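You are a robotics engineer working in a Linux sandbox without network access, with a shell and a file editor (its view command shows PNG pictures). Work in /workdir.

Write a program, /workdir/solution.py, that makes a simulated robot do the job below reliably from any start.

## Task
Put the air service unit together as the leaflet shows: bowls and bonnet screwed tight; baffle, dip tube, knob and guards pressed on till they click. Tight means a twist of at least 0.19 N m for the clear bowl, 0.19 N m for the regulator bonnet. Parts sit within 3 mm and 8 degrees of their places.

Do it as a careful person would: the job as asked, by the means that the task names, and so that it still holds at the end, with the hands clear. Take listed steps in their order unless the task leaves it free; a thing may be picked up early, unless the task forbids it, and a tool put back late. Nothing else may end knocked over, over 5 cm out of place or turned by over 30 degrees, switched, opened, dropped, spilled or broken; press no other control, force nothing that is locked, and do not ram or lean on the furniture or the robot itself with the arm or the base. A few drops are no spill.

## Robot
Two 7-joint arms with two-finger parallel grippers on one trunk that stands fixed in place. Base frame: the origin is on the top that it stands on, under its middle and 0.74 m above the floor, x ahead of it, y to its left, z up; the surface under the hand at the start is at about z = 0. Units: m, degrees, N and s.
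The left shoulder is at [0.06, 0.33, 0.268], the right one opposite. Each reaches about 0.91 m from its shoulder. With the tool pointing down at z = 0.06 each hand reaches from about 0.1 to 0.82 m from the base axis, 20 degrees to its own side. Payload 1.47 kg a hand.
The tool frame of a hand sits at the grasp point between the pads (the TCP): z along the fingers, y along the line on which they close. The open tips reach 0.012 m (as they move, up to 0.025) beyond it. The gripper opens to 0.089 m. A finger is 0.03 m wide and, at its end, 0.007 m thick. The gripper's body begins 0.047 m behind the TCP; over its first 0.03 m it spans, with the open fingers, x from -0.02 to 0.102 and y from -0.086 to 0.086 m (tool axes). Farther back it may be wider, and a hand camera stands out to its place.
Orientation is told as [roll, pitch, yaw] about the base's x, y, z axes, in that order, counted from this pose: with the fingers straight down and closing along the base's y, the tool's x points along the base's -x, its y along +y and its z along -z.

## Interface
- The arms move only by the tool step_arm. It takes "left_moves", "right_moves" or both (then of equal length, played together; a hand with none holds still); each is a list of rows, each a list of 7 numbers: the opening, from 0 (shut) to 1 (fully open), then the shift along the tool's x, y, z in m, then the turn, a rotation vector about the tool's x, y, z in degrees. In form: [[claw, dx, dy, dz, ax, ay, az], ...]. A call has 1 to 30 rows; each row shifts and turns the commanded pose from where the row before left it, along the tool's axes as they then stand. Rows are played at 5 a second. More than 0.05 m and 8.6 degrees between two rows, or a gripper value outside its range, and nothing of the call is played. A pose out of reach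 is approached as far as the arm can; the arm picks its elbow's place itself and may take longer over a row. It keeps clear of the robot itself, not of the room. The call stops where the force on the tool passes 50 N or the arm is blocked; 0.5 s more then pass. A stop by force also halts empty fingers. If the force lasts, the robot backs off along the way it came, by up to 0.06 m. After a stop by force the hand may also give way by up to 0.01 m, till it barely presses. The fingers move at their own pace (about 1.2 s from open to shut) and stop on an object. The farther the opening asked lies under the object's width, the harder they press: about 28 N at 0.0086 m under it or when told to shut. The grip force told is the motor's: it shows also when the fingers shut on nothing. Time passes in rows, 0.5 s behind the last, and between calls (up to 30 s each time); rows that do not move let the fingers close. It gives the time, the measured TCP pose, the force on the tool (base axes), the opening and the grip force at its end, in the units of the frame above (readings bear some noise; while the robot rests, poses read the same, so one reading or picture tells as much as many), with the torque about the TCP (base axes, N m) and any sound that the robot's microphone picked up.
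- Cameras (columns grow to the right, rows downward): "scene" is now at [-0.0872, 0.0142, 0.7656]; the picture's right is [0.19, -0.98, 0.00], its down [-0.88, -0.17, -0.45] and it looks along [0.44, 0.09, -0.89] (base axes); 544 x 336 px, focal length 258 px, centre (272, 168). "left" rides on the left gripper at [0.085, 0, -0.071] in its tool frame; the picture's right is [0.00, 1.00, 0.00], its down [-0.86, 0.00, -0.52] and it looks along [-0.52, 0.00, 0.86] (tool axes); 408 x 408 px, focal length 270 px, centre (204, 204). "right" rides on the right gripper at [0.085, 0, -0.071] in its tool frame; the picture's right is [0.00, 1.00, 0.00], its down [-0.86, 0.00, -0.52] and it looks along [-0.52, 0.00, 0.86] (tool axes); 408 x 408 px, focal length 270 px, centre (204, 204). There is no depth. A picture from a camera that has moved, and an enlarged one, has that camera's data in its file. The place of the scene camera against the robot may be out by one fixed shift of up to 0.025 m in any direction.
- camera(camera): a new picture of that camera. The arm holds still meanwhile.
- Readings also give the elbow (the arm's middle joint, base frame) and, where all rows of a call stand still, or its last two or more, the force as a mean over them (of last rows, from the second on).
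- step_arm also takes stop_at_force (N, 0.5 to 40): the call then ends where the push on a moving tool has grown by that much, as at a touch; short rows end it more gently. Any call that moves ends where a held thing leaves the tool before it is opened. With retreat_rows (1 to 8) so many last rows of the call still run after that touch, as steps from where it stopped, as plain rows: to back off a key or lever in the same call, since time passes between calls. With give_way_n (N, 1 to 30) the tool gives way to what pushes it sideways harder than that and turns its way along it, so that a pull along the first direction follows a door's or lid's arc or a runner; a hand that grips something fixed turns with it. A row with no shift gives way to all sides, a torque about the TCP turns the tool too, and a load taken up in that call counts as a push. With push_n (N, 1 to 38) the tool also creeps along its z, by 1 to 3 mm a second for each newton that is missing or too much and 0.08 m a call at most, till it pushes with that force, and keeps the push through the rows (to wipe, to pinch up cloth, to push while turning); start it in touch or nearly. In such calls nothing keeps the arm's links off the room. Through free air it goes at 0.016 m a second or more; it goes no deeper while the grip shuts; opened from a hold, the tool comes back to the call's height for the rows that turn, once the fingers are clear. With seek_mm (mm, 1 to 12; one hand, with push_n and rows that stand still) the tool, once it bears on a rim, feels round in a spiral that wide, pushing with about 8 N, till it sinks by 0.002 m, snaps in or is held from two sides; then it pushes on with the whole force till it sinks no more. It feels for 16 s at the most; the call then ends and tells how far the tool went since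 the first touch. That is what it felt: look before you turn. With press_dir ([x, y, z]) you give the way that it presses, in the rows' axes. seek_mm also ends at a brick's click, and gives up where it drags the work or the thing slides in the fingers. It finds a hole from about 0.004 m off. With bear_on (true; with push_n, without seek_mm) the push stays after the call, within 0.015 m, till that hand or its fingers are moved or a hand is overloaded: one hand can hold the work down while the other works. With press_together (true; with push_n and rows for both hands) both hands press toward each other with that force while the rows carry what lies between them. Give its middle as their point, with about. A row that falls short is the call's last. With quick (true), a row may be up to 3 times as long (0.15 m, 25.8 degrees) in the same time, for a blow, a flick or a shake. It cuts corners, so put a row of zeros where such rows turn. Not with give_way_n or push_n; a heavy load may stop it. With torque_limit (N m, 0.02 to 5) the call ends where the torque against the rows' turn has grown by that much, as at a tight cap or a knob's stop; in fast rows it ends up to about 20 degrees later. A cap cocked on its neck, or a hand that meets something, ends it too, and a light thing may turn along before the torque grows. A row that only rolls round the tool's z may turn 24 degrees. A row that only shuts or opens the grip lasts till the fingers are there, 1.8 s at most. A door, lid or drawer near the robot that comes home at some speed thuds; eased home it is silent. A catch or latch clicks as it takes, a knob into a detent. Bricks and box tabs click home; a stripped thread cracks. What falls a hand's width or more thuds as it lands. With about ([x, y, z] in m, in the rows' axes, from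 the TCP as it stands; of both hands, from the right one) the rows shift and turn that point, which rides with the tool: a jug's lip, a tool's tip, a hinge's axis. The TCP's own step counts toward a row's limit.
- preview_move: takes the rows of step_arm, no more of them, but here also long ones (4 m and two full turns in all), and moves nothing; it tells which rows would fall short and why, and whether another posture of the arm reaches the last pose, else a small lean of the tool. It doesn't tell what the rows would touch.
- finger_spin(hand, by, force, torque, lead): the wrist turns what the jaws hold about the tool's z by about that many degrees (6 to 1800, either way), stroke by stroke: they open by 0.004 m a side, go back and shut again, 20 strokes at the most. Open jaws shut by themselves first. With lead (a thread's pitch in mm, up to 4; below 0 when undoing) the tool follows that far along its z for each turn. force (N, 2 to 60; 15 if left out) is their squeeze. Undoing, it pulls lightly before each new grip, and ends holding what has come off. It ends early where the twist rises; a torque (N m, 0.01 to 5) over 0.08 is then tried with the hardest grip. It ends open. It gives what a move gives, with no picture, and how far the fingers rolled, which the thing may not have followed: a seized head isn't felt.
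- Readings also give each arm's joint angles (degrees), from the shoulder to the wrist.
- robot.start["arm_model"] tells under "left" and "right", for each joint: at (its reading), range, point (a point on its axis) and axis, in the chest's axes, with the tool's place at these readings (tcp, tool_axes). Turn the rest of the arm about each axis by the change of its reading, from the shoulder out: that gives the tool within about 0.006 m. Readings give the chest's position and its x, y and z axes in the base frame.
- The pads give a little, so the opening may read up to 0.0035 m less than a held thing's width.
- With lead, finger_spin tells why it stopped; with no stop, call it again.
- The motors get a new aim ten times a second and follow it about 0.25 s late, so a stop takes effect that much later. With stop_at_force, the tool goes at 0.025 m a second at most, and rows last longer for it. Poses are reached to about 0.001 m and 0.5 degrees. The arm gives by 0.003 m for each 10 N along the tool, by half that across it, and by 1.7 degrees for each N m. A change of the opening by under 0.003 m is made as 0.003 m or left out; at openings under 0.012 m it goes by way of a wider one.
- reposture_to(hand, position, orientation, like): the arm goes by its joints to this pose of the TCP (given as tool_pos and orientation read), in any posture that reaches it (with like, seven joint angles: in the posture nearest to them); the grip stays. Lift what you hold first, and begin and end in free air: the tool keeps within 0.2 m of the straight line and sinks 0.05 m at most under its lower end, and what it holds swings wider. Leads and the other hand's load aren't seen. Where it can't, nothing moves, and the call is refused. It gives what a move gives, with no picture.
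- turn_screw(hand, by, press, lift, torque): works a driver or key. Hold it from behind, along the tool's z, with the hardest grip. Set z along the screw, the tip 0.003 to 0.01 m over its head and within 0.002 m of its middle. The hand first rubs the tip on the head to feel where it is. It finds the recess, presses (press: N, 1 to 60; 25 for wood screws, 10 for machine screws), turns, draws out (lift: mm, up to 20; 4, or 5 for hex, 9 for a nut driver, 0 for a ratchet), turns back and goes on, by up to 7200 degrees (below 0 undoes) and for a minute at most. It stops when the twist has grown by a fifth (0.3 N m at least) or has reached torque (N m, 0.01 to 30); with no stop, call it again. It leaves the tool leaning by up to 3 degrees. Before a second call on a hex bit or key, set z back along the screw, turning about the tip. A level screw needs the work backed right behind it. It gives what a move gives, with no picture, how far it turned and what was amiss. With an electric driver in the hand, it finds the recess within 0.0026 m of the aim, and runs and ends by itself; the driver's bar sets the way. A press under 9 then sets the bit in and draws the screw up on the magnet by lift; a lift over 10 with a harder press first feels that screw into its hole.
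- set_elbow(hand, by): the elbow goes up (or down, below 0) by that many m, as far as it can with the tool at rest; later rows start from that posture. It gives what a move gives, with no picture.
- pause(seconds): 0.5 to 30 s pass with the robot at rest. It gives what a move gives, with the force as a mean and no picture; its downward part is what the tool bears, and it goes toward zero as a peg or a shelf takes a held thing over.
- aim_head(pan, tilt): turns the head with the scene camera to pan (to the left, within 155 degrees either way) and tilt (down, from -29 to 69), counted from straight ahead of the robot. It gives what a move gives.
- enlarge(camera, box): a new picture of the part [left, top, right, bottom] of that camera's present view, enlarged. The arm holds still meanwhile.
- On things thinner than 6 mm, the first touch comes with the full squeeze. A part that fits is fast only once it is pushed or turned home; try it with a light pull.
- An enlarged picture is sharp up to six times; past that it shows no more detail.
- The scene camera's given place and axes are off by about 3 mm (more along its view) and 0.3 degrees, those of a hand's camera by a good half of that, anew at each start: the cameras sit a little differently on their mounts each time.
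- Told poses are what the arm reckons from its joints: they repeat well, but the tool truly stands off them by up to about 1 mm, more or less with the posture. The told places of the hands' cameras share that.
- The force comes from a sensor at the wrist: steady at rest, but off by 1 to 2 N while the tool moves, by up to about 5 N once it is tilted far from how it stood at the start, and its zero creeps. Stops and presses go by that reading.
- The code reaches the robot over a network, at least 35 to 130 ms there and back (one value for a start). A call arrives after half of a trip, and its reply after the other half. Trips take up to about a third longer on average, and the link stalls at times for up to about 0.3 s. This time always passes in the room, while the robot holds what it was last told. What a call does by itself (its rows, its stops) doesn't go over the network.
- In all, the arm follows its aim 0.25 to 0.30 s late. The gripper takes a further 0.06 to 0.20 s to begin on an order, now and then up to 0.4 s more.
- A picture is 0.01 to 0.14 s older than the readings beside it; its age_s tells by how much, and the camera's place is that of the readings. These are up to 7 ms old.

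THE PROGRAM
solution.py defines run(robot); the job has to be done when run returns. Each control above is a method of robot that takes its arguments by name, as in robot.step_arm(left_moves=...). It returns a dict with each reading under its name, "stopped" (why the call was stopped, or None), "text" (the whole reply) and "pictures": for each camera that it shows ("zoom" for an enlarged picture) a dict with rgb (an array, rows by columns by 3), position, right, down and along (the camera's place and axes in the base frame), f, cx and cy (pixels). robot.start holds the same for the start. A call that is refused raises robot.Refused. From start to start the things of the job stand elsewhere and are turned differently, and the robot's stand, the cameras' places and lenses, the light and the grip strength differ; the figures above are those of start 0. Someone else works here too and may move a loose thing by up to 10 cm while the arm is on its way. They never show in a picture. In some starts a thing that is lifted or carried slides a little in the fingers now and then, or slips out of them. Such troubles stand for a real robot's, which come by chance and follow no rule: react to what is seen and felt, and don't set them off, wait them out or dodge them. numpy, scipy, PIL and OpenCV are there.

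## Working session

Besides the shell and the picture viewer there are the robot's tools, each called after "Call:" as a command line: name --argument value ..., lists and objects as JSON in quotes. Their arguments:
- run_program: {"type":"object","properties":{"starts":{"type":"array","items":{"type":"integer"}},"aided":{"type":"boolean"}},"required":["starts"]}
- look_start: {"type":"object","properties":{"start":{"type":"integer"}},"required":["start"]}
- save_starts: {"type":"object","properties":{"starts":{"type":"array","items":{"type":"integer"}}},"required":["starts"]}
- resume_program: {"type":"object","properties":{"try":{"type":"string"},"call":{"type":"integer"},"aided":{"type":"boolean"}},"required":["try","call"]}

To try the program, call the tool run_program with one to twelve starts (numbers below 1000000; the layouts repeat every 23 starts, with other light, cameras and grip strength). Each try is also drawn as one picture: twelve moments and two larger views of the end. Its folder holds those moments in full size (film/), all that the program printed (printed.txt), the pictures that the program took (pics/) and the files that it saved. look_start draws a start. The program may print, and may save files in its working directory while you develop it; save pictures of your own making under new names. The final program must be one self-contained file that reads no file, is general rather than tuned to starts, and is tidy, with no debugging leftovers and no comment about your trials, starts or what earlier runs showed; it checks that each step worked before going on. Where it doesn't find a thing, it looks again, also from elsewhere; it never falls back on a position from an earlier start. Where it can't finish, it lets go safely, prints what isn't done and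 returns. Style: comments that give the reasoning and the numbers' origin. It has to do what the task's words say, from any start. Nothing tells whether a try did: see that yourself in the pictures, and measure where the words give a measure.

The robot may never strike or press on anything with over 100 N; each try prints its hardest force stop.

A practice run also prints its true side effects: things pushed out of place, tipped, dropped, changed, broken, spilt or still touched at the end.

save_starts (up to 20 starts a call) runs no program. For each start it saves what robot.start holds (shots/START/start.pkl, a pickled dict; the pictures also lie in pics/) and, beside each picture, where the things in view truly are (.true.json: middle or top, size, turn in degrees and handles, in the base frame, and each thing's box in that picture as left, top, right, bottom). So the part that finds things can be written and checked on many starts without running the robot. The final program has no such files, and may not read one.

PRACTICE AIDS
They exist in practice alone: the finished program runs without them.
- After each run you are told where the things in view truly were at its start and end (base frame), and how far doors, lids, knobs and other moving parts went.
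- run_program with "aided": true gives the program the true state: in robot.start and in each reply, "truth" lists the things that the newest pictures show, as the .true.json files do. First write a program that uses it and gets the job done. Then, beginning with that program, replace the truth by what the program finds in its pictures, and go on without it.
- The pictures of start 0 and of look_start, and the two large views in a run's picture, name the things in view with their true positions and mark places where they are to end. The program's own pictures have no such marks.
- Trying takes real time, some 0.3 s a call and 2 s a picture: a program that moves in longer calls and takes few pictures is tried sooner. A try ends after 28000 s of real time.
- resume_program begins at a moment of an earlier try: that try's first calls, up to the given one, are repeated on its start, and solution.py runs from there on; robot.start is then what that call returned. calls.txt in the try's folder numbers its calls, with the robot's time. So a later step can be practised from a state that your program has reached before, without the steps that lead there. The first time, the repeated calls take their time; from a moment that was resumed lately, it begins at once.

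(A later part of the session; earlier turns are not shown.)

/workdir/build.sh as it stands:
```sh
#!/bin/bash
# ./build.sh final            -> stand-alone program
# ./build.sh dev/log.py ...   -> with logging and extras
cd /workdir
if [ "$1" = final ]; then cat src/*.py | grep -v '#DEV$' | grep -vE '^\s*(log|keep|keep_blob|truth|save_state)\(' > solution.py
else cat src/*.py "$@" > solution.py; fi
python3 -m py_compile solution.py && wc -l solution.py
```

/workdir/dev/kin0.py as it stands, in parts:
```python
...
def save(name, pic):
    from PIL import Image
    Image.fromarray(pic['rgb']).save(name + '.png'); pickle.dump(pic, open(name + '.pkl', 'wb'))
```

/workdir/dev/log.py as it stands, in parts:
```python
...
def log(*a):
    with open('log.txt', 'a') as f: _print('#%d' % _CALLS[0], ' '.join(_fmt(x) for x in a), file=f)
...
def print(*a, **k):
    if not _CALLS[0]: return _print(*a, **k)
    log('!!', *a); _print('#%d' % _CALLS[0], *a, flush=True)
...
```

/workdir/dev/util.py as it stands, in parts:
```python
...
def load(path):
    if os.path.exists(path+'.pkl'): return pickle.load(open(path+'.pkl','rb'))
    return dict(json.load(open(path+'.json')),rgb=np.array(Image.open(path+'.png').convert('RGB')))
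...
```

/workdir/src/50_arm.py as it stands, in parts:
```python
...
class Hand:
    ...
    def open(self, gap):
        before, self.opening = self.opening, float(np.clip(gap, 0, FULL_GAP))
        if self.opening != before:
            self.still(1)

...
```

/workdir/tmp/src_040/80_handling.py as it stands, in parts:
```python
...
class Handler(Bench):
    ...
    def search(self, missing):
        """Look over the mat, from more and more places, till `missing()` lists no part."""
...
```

```bash
cd /workdir; cp -r src tmp/src_042
grep -l -E "LEANT" runs/042_*/log.txt; grep -h NEAR runs/042_*/log.txt | cut -c1-150 | sort -k6 -n | head -8
cat > dev/ends.py <<'EOF'
import sys,glob
from PIL import Image
ims=[]
for d in sys.argv[1:]:
    im=Image.open(d+'/film.png'); ims.append(im.crop((0,600,640,1000)))
W=2; H=(len(ims)+1)//2
out=Image.new('RGB',(640*W,400*H))
for k,im in enumerate(ims): out.paste(im,(640*(k%W),400*(k//W)))
out.save('/workdir/tmp/ends.png')
EOF
python3 dev/ends.py runs/042_start103 runs/042_start83 runs/042_start85 runs/042_start80
grep -E "^#(8[5-8][0-9]) " runs/042_start80/log.txt | cut -c1-260; echo; grep -E "^#6[2-6][0-9] " runs/042_start102/log.txt | cut -c1-260
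```

```text
#832 NEAR step_arm right 25 0.0246 [59.5, 55.7, 1.3, 72.3, 64.5, 44.5, 74.0]
#841 NEAR step_arm right 25 0.0249 [58.2, 55.3, 3.2, 72.9, 62.8, 43.7, 74.8]
#851 second look [0.3311, 0.3653, 0.032] 0.0410 0.0000 0.9769 guard [0.3306, 0.3624, 0.0] [0.0, 0.0, 1.0]
#852 measure guard [-0.5, -2.82, 0.0] 0.0000 0.9749 [330.58, 362.5, 0.0]
#854 measure guard [0.1844, -0.2851, 0.0] 0.0000 0.9972 [330.76, 362.22, 0.0]
#856 gripped guard 50.8000 51.2000 23.2 [-0.7608, -0.4156, -0.5351] [-0.6, 0.0, 0.6]
#859 in hand guard 1442 0.9734 0.5796 0.0000 50.8000 TRUE [1.5, -1.6, -0.5] tilt 0/0
#863 in hand guard 1442 0.9479 0.6408 0.0000 50.8000 TRUE [0.9, -1.2, -1.0] tilt 0/0
#866    ~ step_arm 1419.8000 [0.2973, 0.0038, 0.1195] F [-0.8, 0.3, 1.1] gap 0.0508 row 29 (left hand): FORCE []
#866 lowered guard [0.2554, 0.1242, -0.4576] [-0.8, 0.3, 1.1] [0.01, -0.18, 0.04]
#870 sits guard [0.5079, 0.2444, -0.8368] 0.8856 TRUE [1.16, -1.56] z[57.0, 121.0] tilt 0
#874    ~ step_arm 1433.9000 [0.2969, 0.0033, 0.1426] F [-1.1, 0.3, 1.8] gap 0.0454 row 7 (left hand): FORCE []
#874 touch [0.06, -0.26, -1.28] 0.0454
#875 press 14 [-0.04, 0.74, -4.78] [-4.2, 5.0, 15.4] [0.3, -0.1, 30.0] 0.0529
#877 !! guard: the guard did not click
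#881    ~ step_arm 1449.9000 [0.2971, 0.0032, 0.1427] F [-0.8, 0.1, 1.9] gap 0.0457 row 7 (left hand): FORCE []
#881 touch [0.26, -0.36, -1.18] 0.0457
#882 press 14 [0.56, -0.16, -1.28] [-2.6, 4.4, 14.1] [0.0, -0.1, 30.0] 0.0439
#883 press 18 [0.56, -0.06, -1.28] [-3.0, 3.8, 17.4] [-0.1, -0.1, 30.0] 0.0439
#884 press 22 [0.46, -0.06, -1.38] [-4.4, 4.5, 22.6] [-0.2, -0.1, 30.0] 0.0439
#885    ~ step_arm 1458.7000 [0.2973, 0.0033, 0.1416] F [-2.8, 4.5, 25.7] gap 0.0439  ['heard: snap']
#885 press 26 [0.46, -0.26, -2.28] [-2.8, 4.5, 25.7] [0.2, 0.0, 30.1] 0.0439
#889 sits guard [0.6514, 0.2753, -0.5713] 0.8928 TRUE [1.16, -1.56] z[56.0, 120.0] tilt 0
#889 !! The unit is put together.

#620 second look [0.4378, 0.4208, 0.0495] 0.0542 0.0000 0.8830 bowl [0.4375, 0.4201, -0.0] [0.0, 0.0, 1.0]
#621 measure bowl [-0.4318, -0.6577, 0.0] 0.0000 0.8509 [437.4, 420.13, 0.0]
#623 measure bowl [0.3282, 0.2872, 0.0] 0.0000 0.8184 [437.73, 420.42, 0.0]
#625 gripped bowl 43.6000 44.0000 27.9 [-0.2297, -0.8202, -0.3416] [-0.6, 0.3, 0.3]
#628 in hand bowl 226 1.0015 0.5213 0.0000 43.6000 TRUE [0.2, 0.5, -0.2] tilt 0/0
#631 in hand bowl 226 0.9639 0.5218 0.0000 43.6000 TRUE [0.0, 0.5, -1.1] tilt 0/0
#634    ~ step_arm 929.9000 [0.3476, 0.1284, 0.1426] F [-0.1, -0.3, 0.6] gap 0.0432 row 9 (left hand): FORCE []
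#634 lowered bowl [-0.07, -0.44, 4.85] [-0.1, -0.3, 0.6] [0.05, -0.02, -0.02]
#635 eased [-0.07, -0.44, 4.85] [-1.3, -0.3, 8.0] [0.0, -0.1, -105.0]
#636    ~ step_arm 937.5000 [0.3475, 0.1284, 0.1425] F [-0.4, -0.2, 0.6] gap 0.0432 row 5 (left hand): it sank and bears again, or is held from two sides; the commanded pose is now the measured one ['the left tool went since the first touch: [-0.0001, 0.0, -0.
#636 sought [-0.17, -0.44, 4.75] [-0.4, -0.2, 0.6] [0.2, -0.1, -104.7]
#637 !! bowl: the bowl does not go down
#642 in hand bowl 226 0.4151 0.8558 -6.0516 43.2000 TRUE [0.3, 0.6, 4.5] tilt 0/0
#643 slid bowl
#646    ~ step_arm 962.0000 [0.1982, -0.0199, 0.0805] F [-0.3, -0.1, 0.5] gap 0.0432 row 27 (left hand): FORCE []
#646 put down bowl [0.36, 0.15, 4.86] [-0.3, -0.1, 0.5] TRUE [-0.2, 0.1, 4.2] tilt 0/0
#657 identify [0.1892, -0.0207, 0.01] 0.0290 0.0000 0.9528 bowl [0.1978, -0.0203, -0.0] [0.0, 0.0, 1.0]
#657 plan bowl right 0.0543 0 None [0.0, 0.0, 76.14] 44.0000 58.0000 [0.0, 0.0, 0.09] None [66.0, -20.94, 0.0, 148.5, -0.01, 52.44, 81.03] [-12.4, -31.0, -0.6, 117.3, -0.2, 93.5, -12.9]
#661 second look [0.1978, -0.0203, 0.0495] 0.0542 0.0000 0.9082 bowl [0.1989, -0.0209, 0.0] [0.0, 0.0, 1.0]
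#662 measure bowl [1.07, -0.59, 0.0] 0.0000 0.9078 [198.87, -20.89, -0.0]
#664 measure bowl [-0.3423, -0.1013, 0.0] 0.0000 0.9012 [198.53, -21.0, -0.0]
#666 gripped bowl 43.2000 44.0000 27.3 [0.7717, 0.0963, -0.2416] [-0.1, -0.7, 0.2]
#669 in hand bowl 195 0.9852 0.5025 0.0000 43.2000 TRUE [-0.4, 0.0, -0.4] tilt 0/0
```

View /workdir/tmp/ends.png

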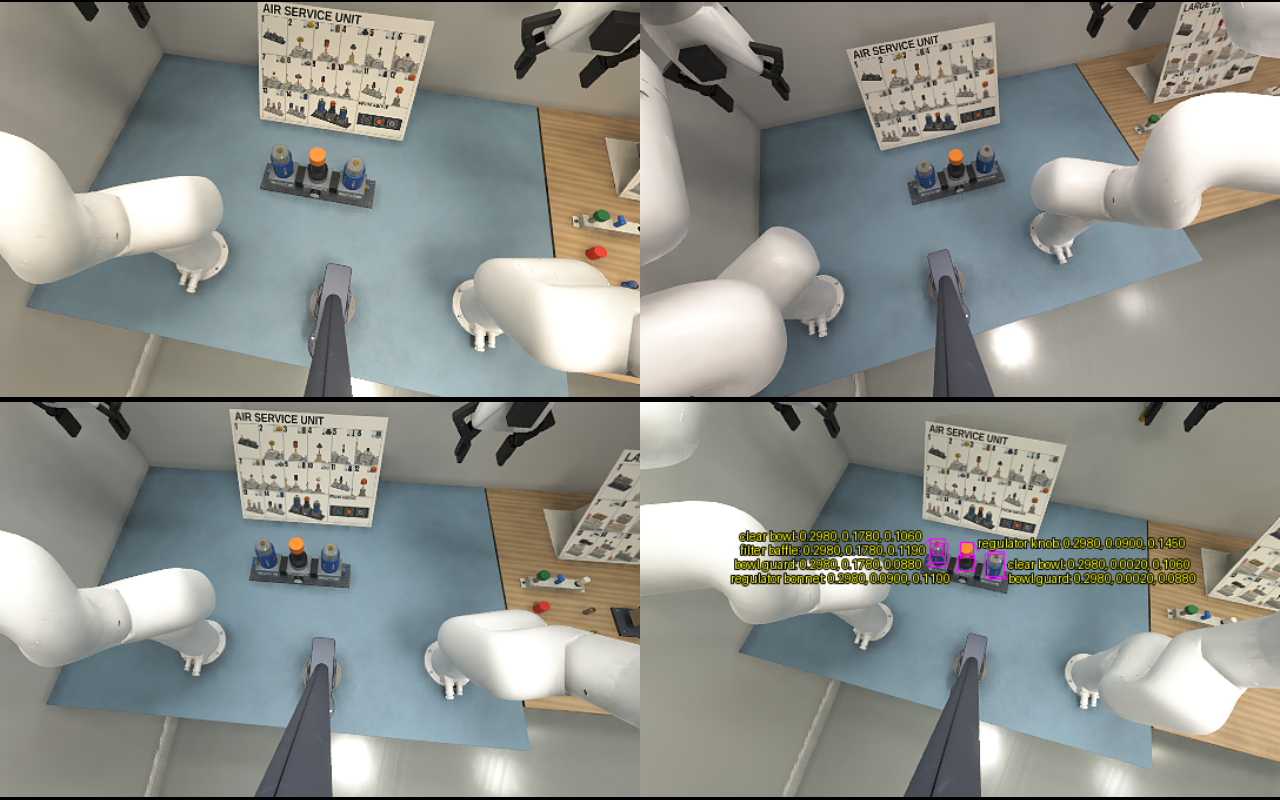

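```bash
cd /workdir; cat > dev/seats.py <<'EOF'
# last true height / offset / tilt of every part at its seat check, from the dev logs
import sys,re,glob
want={'swirl ring':66,'filter element':76,'baffle':110,'dip tube':66,'poppet spring':56,'poppet':71,'diaphragm':82,'main spring':87,'spring button':117,'bonnet':72,'knob':134,'bowl':56,'guard':56}
for d in sorted(glob.glob(sys.argv[1])):
    rows=[]
    for l in open(d+'/log.txt'):
        m=re.match(r'#(\d+) sits (.*?) \[.*?\] ([\d.]+) ?(.*)',l)
        if m: rows.append((m.group(2),float(m.group(3)),m.group(4),m.group(1)))
    bad=[]
    for k,(n,share,t,c) in enumerate(rows):
        if n in('baffle','dip tube','bonnet','knob') and k+1<len(rows) and rows[k+1][0]==n: continue
        if n in ('bowl','guard'):
            m=re.search(r'z\[([\d.]+)',t)
            if m and float(m.group(1))>56.4 and k+1<len(rows) and rows[k+1][0]==n: continue
        m=re.search(r'TRUE \[(.*?), (.*?)\] z\[([\d.]+).*tilt (\d+)',t)
        if not m: bad.append((c,n,'no truth',share)); continue
        x,y,z,tilt=map(float,m.groups())
        if abs(z-want[n])>1.1 or tilt>3 or (x*x+y*y)**.5>2.6 or share<0.5: bad.append((c,n,x,y,z,tilt,share))
    print(d,len(rows),bad)
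EOF
python3 dev/seats.py 'runs/042_*'
```

```text
runs/042_start102 23 [('784', 'guard', 'no truth', 0.9043), ('793', 'guard', 0.3321, -0.8354, 56.0, 180.0, 0.8725), ('884', 'guard', 0.1652, 0.5452, 56.0, 180.0, 0.9855)]
runs/042_start103 24 [('980', 'guard', 'no truth', 0.8896)]
runs/042_start126 23 []
runs/042_start34 23 []
runs/042_start69 23 [('732', 'guard', 'no truth', 0.9072), ('743', 'guard', -0.14, -1.01, 56.0, 180.0, 0.8899), ('799', 'guard', -0.2761, -0.0118, 56.0, 180.0, 0.9391)]
runs/042_start80 23 [('256', 'baffle', 0.93, -2.56, 110.0, 0.0, 0.8123), ('429', 'poppet', 1.05, -2.06, 71.0, 0.0, 0.4821), ('813', 'guard', 0.93, -2.56, 56.0, 0.0, 0.8844)]
runs/042_start81 23 [('734', 'guard', 'no truth', 0.9403), ('743', 'guard', 0.56, -1.08, 56.0, 180.0, 0.9524)]
runs/042_start82 23 [('640', 'guard', 0.3014, -0.9323, 56.0, 180.0, 0.9195), ('701', 'guard', 0.1111, 0.0676, 56.0, 180.0, 0.974)]
runs/042_start83 24 [('193', 'swirl ring', 1.26, -0.65, 66.0, 0.0, 0.4781), ('870', 'guard', 'no truth', 0.8815)]
runs/042_start84 23 [('728', 'guard', -0.11, 0.7103, 56.0, 180.0, 0.8406)]
runs/042_start85 23 [('797', 'guard', 'no truth', 0.9331), ('874', 'guard', 'no truth', 0.9041), ('883', 'guard', 'no truth', 0.7652)]
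runs/042_start86 24 []
```

```bash
cd /workdir; cat > tmp/g.py <<'EOF'
import pickle,re,glob,numpy as np,cv2
from PIL import Image
ims=[]
for d in ('042_start82','042_start69','042_start84','042_start86'):
    for l in open(f'runs/{d}/log.txt'):
        m=re.match(r'#(\d+) second look .* guard \[.*?\] \[(.*?)\]',l)
        if m and abs(eval(m.group(2))[2])<0.5:
            b=pickle.load(open(f'runs/{d}/b{int(m.group(1)):03d}.pkl','rb')); im=np.array(b['told']['rgb'],np.uint8)
            ims.append(cv2.resize(im,(400,400)))
ims=(ims+[ims[0]*0]*8)[:8]
Image.fromarray(np.vstack([np.hstack(ims[:4]),np.hstack(ims[4:8])])).save('tmp/g.png')
EOF
python3 tmp/g.py
```

```text
(no output)
```

View /workdir/tmp/g.png

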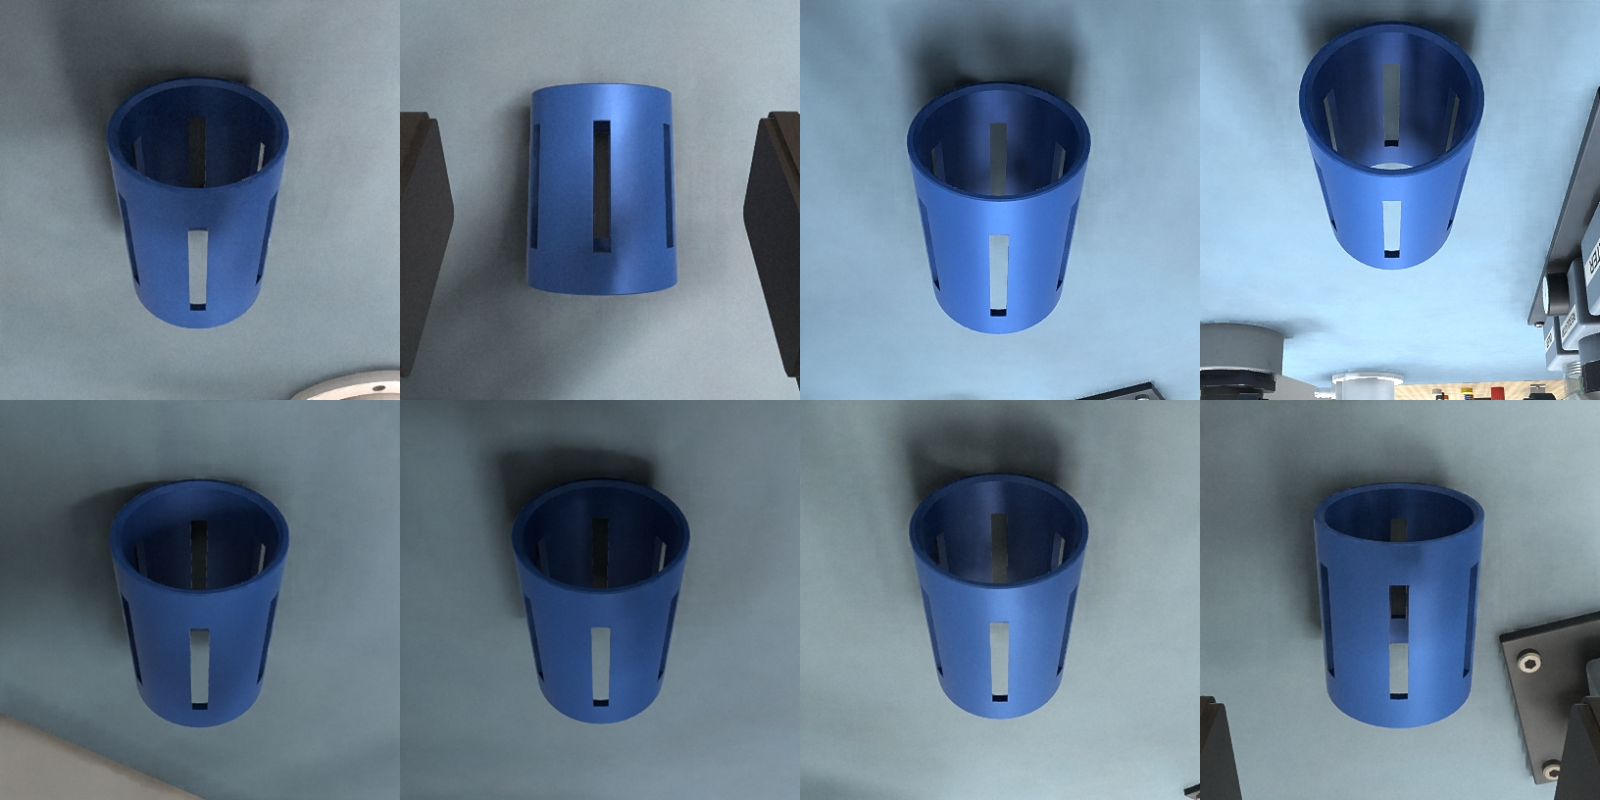

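```bash
cd /workdir; cat > tmp/g.py <<'EOF'
import pickle,re,glob,numpy as np,cv2
from PIL import Image
ims=[]
for d in sorted(glob.glob('runs/042_*')):
    for l in open(f'{d}/log.txt'):
        m=re.match(r'#(\d+) second look .* guard \[(.*?)\] \[(.*?)\]',l)
        if m and abs(eval(m.group(3))[2])<0.5:
            b=pickle.load(open(f'{d}/b{int(m.group(1)):03d}.pkl','rb')); p=b['told']; im=np.array(p['rgb'],np.uint8)
            base,ax=np.array(eval(m.group(2))),np.array(eval(m.group(3)))
            side=np.cross(ax,[0,0,1.])
            h=np.arange(-0.006,0.070,0.0002); a=np.radians(np.arange(-30,30,0.5))
            P=base+h[None,:,None]*ax+0.0256*(np.cos(a)[:,None,None]*np.array([0,0,1.])+np.sin(a)[:,None,None]*side)
            dd=P-p['position']; z=dd@p['along']
            u=dd@p['right']/z*p['f']+p['cx']-.5; v=dd@p['down']/z*p['f']+p['cy']-.5
            r=cv2.remap(im,u.astype(np.float32),v.astype(np.float32),cv2.INTER_CUBIC)
            for mm in (0,12,52,64): r[:25,int((mm+6)*5)]=(255,0,0)
            ims.append(r)
ims=(ims+[ims[0]*0]*18)[:18]
Image.fromarray(np.vstack([np.hstack(ims[k:k+3]) for k in range(0,18,3)])).save('tmp/g.png')
EOF
python3 tmp/g.py
```

```text
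(no output)
```

View /workdir/tmp/g.png

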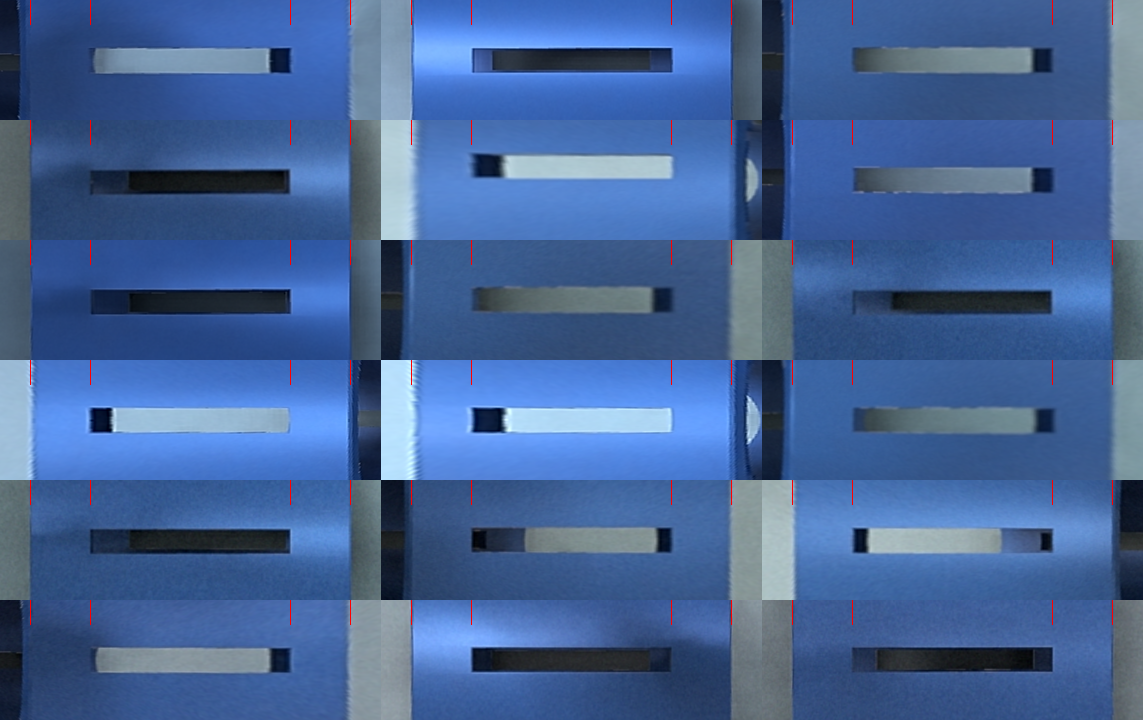

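```bash
cd /workdir; cat src/30_edges.py; ./build.sh final; python3 -m pyflakes solution.py 2>&1 | head; awk 'length>125' solution.py | wc -l; awk 'length>140' solution.py | wc -l
```

```text
# ---------------------------------------------------------------- pictures and edges

class View:
    """A camera's place and lens; `fix` is its mounting error (shift, turn) in its own axes."""

    def __init__(self, eye, axes, f, middle, size, fix):
        self.told_eye, self.told_axes, self.f = np.array(eye, float), np.array(axes, float), f
        self.middle, self.size = np.array(middle, float), np.array(size)
        self.mount(fix)

    def mount(self, fix):
        self.eye = self.told_eye + self.told_axes @ fix[:3]
        self.axes = self.told_axes @ Rotation.from_rotvec(fix[3:]).as_matrix()

    def shrunk(self, times):
        return View(self.eye, self.axes, self.f / times, self.middle / times, (self.size + times // 2) // times, np.zeros(6))

    def depth(self, points):
        return (points - self.eye) @ self.axes[:, 2]

    def pixels(self, points):
        d = (points - self.eye) @ self.axes
        return self.middle + self.f * d[..., :2] / np.maximum(d[..., 2:], 1e-3)

    def ground(self, pixels, z=0.0):
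        """Where the rays through these pixels meet the level z."""
        d = (np.asarray(pixels, float) - self.middle) / self.f
        rays = np.concatenate([d, np.ones_like(d[..., :1])], -1) @ self.axes.T
        return self.eye + rays * (z - self.eye[2]) / np.minimum(rays[..., 2:], -1e-3)

    def grain(self, point):
        """The size of a pixel at that point, in m."""
        return max(float(self.depth(point)), 0.02) / self.f

    def inside(self, pixels, border=0):
        return ((pixels > border) & (pixels < self.size - border)).all(-1)

    def normals(self, points, tangents):
        at = self.pixels(points)
        along = self.pixels(points + 1e-4 * tangents) - at
        along /= np.linalg.norm(along, axis=1, keepdims=True) + 1e-12
        return at, along[:, ::-1] * [1, -1]

    def visible(self, points, screens):
        """Which points lie in the picture with none of the solids in front of them."""
        seen = self.inside(self.pixels(points), 4) & (self.depth(points) > 0.02)
        if screens and len(points):
            rays = self.eye - points
            rays /= np.linalg.norm(rays, axis=1, keepdims=True)
            way = points[:, None] + rays[:, None] * np.linspace(0.04, 0.37, 44)[:, None] ** 2
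            seen &= distance_to(screens, way, 0.002).min(1) > 0
        return seen

    def patch(self, clouds):
        """The pixels that the hulls of these clouds of points cover."""
        mask = np.zeros(self.size[::-1], np.uint8)
        for cloud in clouds:
            cloud = cloud[self.depth(cloud) > 0.02]
            if len(cloud):
                corners = np.clip(self.pixels(cloud) - 0.5, -2e4, 2e4) * 8
                cv2.fillConvexPoly(mask, cv2.convexHull(corners.round().astype(np.int32)), 1, shift=3)
        return mask > 0

    def silhouette(self, shape, base, axis, above=0.0):
        rings = shape.surface(base, axis, 20)[shape.h[1:-1] >= above]
        return self.patch(np.concatenate([rings[:-1], rings[1:]], 1))

    def box_round(self, points):
        """The smallest enlargement box that shows these points; past six times it gains nothing."""
        at = np.clip(self.pixels(points.reshape(-1, 3)), 0, self.size)
        half = self.size * np.clip(((at.max(0) - at.min(0)) / self.size).max(), 1 / 6, 0.98) / 2
        centre = np.clip((at.max(0) + at.min(0)) / 2, half, self.size - half)
        return [int(round(c)) for c in (*(centre - half), *(centre + half))]


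class Picture(View):
    def __init__(self, told):
        super().__init__(told["position"], np.array([told["right"], told["down"], told["along"]]).T,
                         told["f"], (told["cx"], told["cy"]), told["rgb"].shape[1::-1], np.zeros(6))
        self.rgb = told["rgb"]
        self.smooth = cv2.GaussianBlur(self.rgb.astype(np.float32), (0, 0), 0.8)

    def colours(self, pixels):
        at = np.asarray(pixels - 0.5, np.float32).reshape(len(pixels), -1, 2)
        found = cv2.remap(self.smooth, at, None, cv2.INTER_LINEAR, borderMode=cv2.BORDER_REPLICATE)
        return found.reshape(*pixels.shape[:-1], 3)

    def edges(self, at, normals, width):
        """Offset along each normal to the likeliest edge within `width` pixels, and its contrast."""
        t = np.arange(-width - 1, width + 1.01, 0.5)
        line = at[:, None] + t[:, None] * normals[:, None]
        sideways = (normals[:, ::-1] * [1, -1])[:, None]
        seen = sum(self.colours(line + k * sideways) for k in (-1.5, 0, 1.5)) / 3
        slope = np.linalg.norm(seen[:, 2:] - seen[:, :-2], axis=2)
        t = t[2:-2]
        left, mid, right = slope[:, :-2], slope[:, 1:-1], slope[:, 2:]
        # Past some contrast an edge is simply there, and the nearer one wins over a brighter one.
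        merit = (mid >= left) * (mid > right) * mid / (mid + 6) * np.exp(-(t / width) ** 2)
        best = (np.arange(len(at)), merit.argmax(1))
        bend = np.minimum(left[best] - 2 * mid[best] + right[best], -1e-6)
        offset = t[best[1]] + np.clip(0.25 * (left[best] - right[best]) / bend, -0.25, 0.25)
        return offset, mid[best] * (merit[best] > 0)

    @cached_property
    def slopes(self):
        """The products of the slopes to the right and downward, summed over the colours."""
        gx, gy = (cv2.Sobel(self.smooth, cv2.CV_32F, *d, scale=1 / 8) for d in ((1, 0), (0, 1)))
        return (gx * gx).sum(2), (gx * gy).sum(2), (gy * gy).sum(2)

    @cached_property
    def edge_maps(self):
        """How much of an edge there is at each pixel, for twelve directions of its normal."""
        xx, xy, yy = self.slopes
        across = [np.sqrt(np.maximum(xx * math.cos(a) ** 2 + xy * math.sin(2 * a) + yy * math.sin(a) ** 2, 0))
                  for a in np.arange(12) * np.pi / 12]
        maps = [np.maximum(across[k] - across[k - 6], 0) for k in range(12)]
        return [cv2.GaussianBlur(cv2.dilate(m / (m + 4), np.ones((3, 3))), (0, 0), 1.2) for m in maps]

    def best_shift(self, points, tangents, reach):
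        """The shift in pixels, up to `reach`, that lays these edges best on the picture's."""
        at, normals = self.normals(points, tangents)
        keep = self.inside(at, 2)
        slots = np.round(np.arctan2(normals[:, 1], normals[:, 0]) * 12 / np.pi).astype(int) % 12
        padded = [np.pad(m, reach, constant_values=0.1) for m in self.edge_maps]
        votes = np.zeros((2 * reach + 1,) * 2, np.float32)
        for (u, v), k in zip(at[keep].astype(int), slots[keep]):
            votes += padded[k][v:v + 2 * reach + 1, u:u + 2 * reach + 1]
        v, u = np.unravel_index(votes.argmax(), votes.shape)
        return np.array([u - reach, v - reach]), votes[v, u] / max(len(at), 1)


def shifts(directions, sigma):
    return [(np.concatenate([d, np.zeros(3)]), sigma) for d in directions]


def turns(directions, degrees):
    return [(np.concatenate([np.zeros(3), d]), math.radians(degrees)) for d in directions]


def fit_edges(pictures, model, pivot, freedoms, widths=(6, 4, 3, 2, 2)):
    """Move a rigid model onto the pictures' edges.

    model(picture, shift, rotation) gives its visible edge points and tangents after it was
    turned about `pivot` and shifted; `freedoms` are the motions allowed, each with how far it is
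    likely to go. Returns the shift, the rotation and the share of the edges that were found.
    """
    twists = np.array([twist * sigma for twist, sigma in freedoms])
    amount, share = np.zeros(len(twists)), 0.0
    for width in widths:
        motion = amount @ twists
        normal, pull, hits = np.eye(len(twists)), -amount, []
        for picture in pictures:
            points, tangents = model(picture, motion[:3], Rotation.from_rotvec(motion[3:]).as_matrix())
            if len(points) < 8:
                continue
            at, normals = picture.normals(points, tangents)
            offset, contrast = picture.edges(at, normals, width)
            arms = points - pivot - motion[:3]
            slopes = np.stack([((picture.pixels(points + 1e-3 * (t[:3] + np.cross(t[3:], arms))) - at)
                                * normals).sum(1) / 1e-3 for t in twists], 1)
            weight = contrast / (contrast + 6) / (1 + (2.5 * offset / width) ** 2) ** 2
            normal += slopes.T @ (weight[:, None] * slopes)
            pull = pull + slopes.T @ (weight * offset)
            hits.append((contrast > 3) & (np.abs(offset) < 1.5))
        amount = amount + np.linalg.solve(normal, pull)
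        share = float(np.concatenate(hits).mean()) if hits else 0.0
    motion = amount @ twists
    return motion[:3], Rotation.from_rotvec(motion[3:]).as_matrix(), share


def fit_shape(pictures, shape, base, axis, freedoms, screens=(), **how):
    """The pose near (base, axis) at which a turned shape fits the pictures, and how well."""
    pivot = base + axis * shape.height / 2

    def model(picture, shift, rotation):
        points, tangents = shape.outline(pivot + shift + rotation @ (base - pivot), rotation @ axis,
                                         picture.eye, 3 * picture.grain(pivot))
        seen = picture.visible(points, screens)
        return points[seen], tangents[seen]

    shift, rotation, share = fit_edges(pictures, model, pivot, freedoms, **how)
    return pivot + shift + rotation @ (base - pivot), rotation @ axis, share


def search_shape(picture, shape, base, axis, reach):
    """Slide (and turn) a shape over the level it rests on to where its outline fits best."""
    pivot, tries = base + axis * shape.height / 2, []
    for yaw in (0,) if abs(axis[2]) > 0.99 else (0, -4, 4):
        turned = turn(Z, yaw) @ axis
        edges = shape.outline(pivot - turned * shape.height / 2, turned, picture.eye, 4 * picture.grain(pivot))
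        shift, merit = picture.best_shift(*edges, int(reach / picture.grain(pivot)))
        tries.append((merit, picture.ground(picture.pixels(pivot) + shift, pivot[2]), turned))
    _, pivot, axis = max(tries, key=lambda t: t[0])
    return pivot - axis * shape.height / 2, axis


2248 solution.py
python3.13: No module named pyflakes
14
1
```

```bash
cd /workdir; ./build.sh dev/log.py
```

```text
2375 solution.py
```

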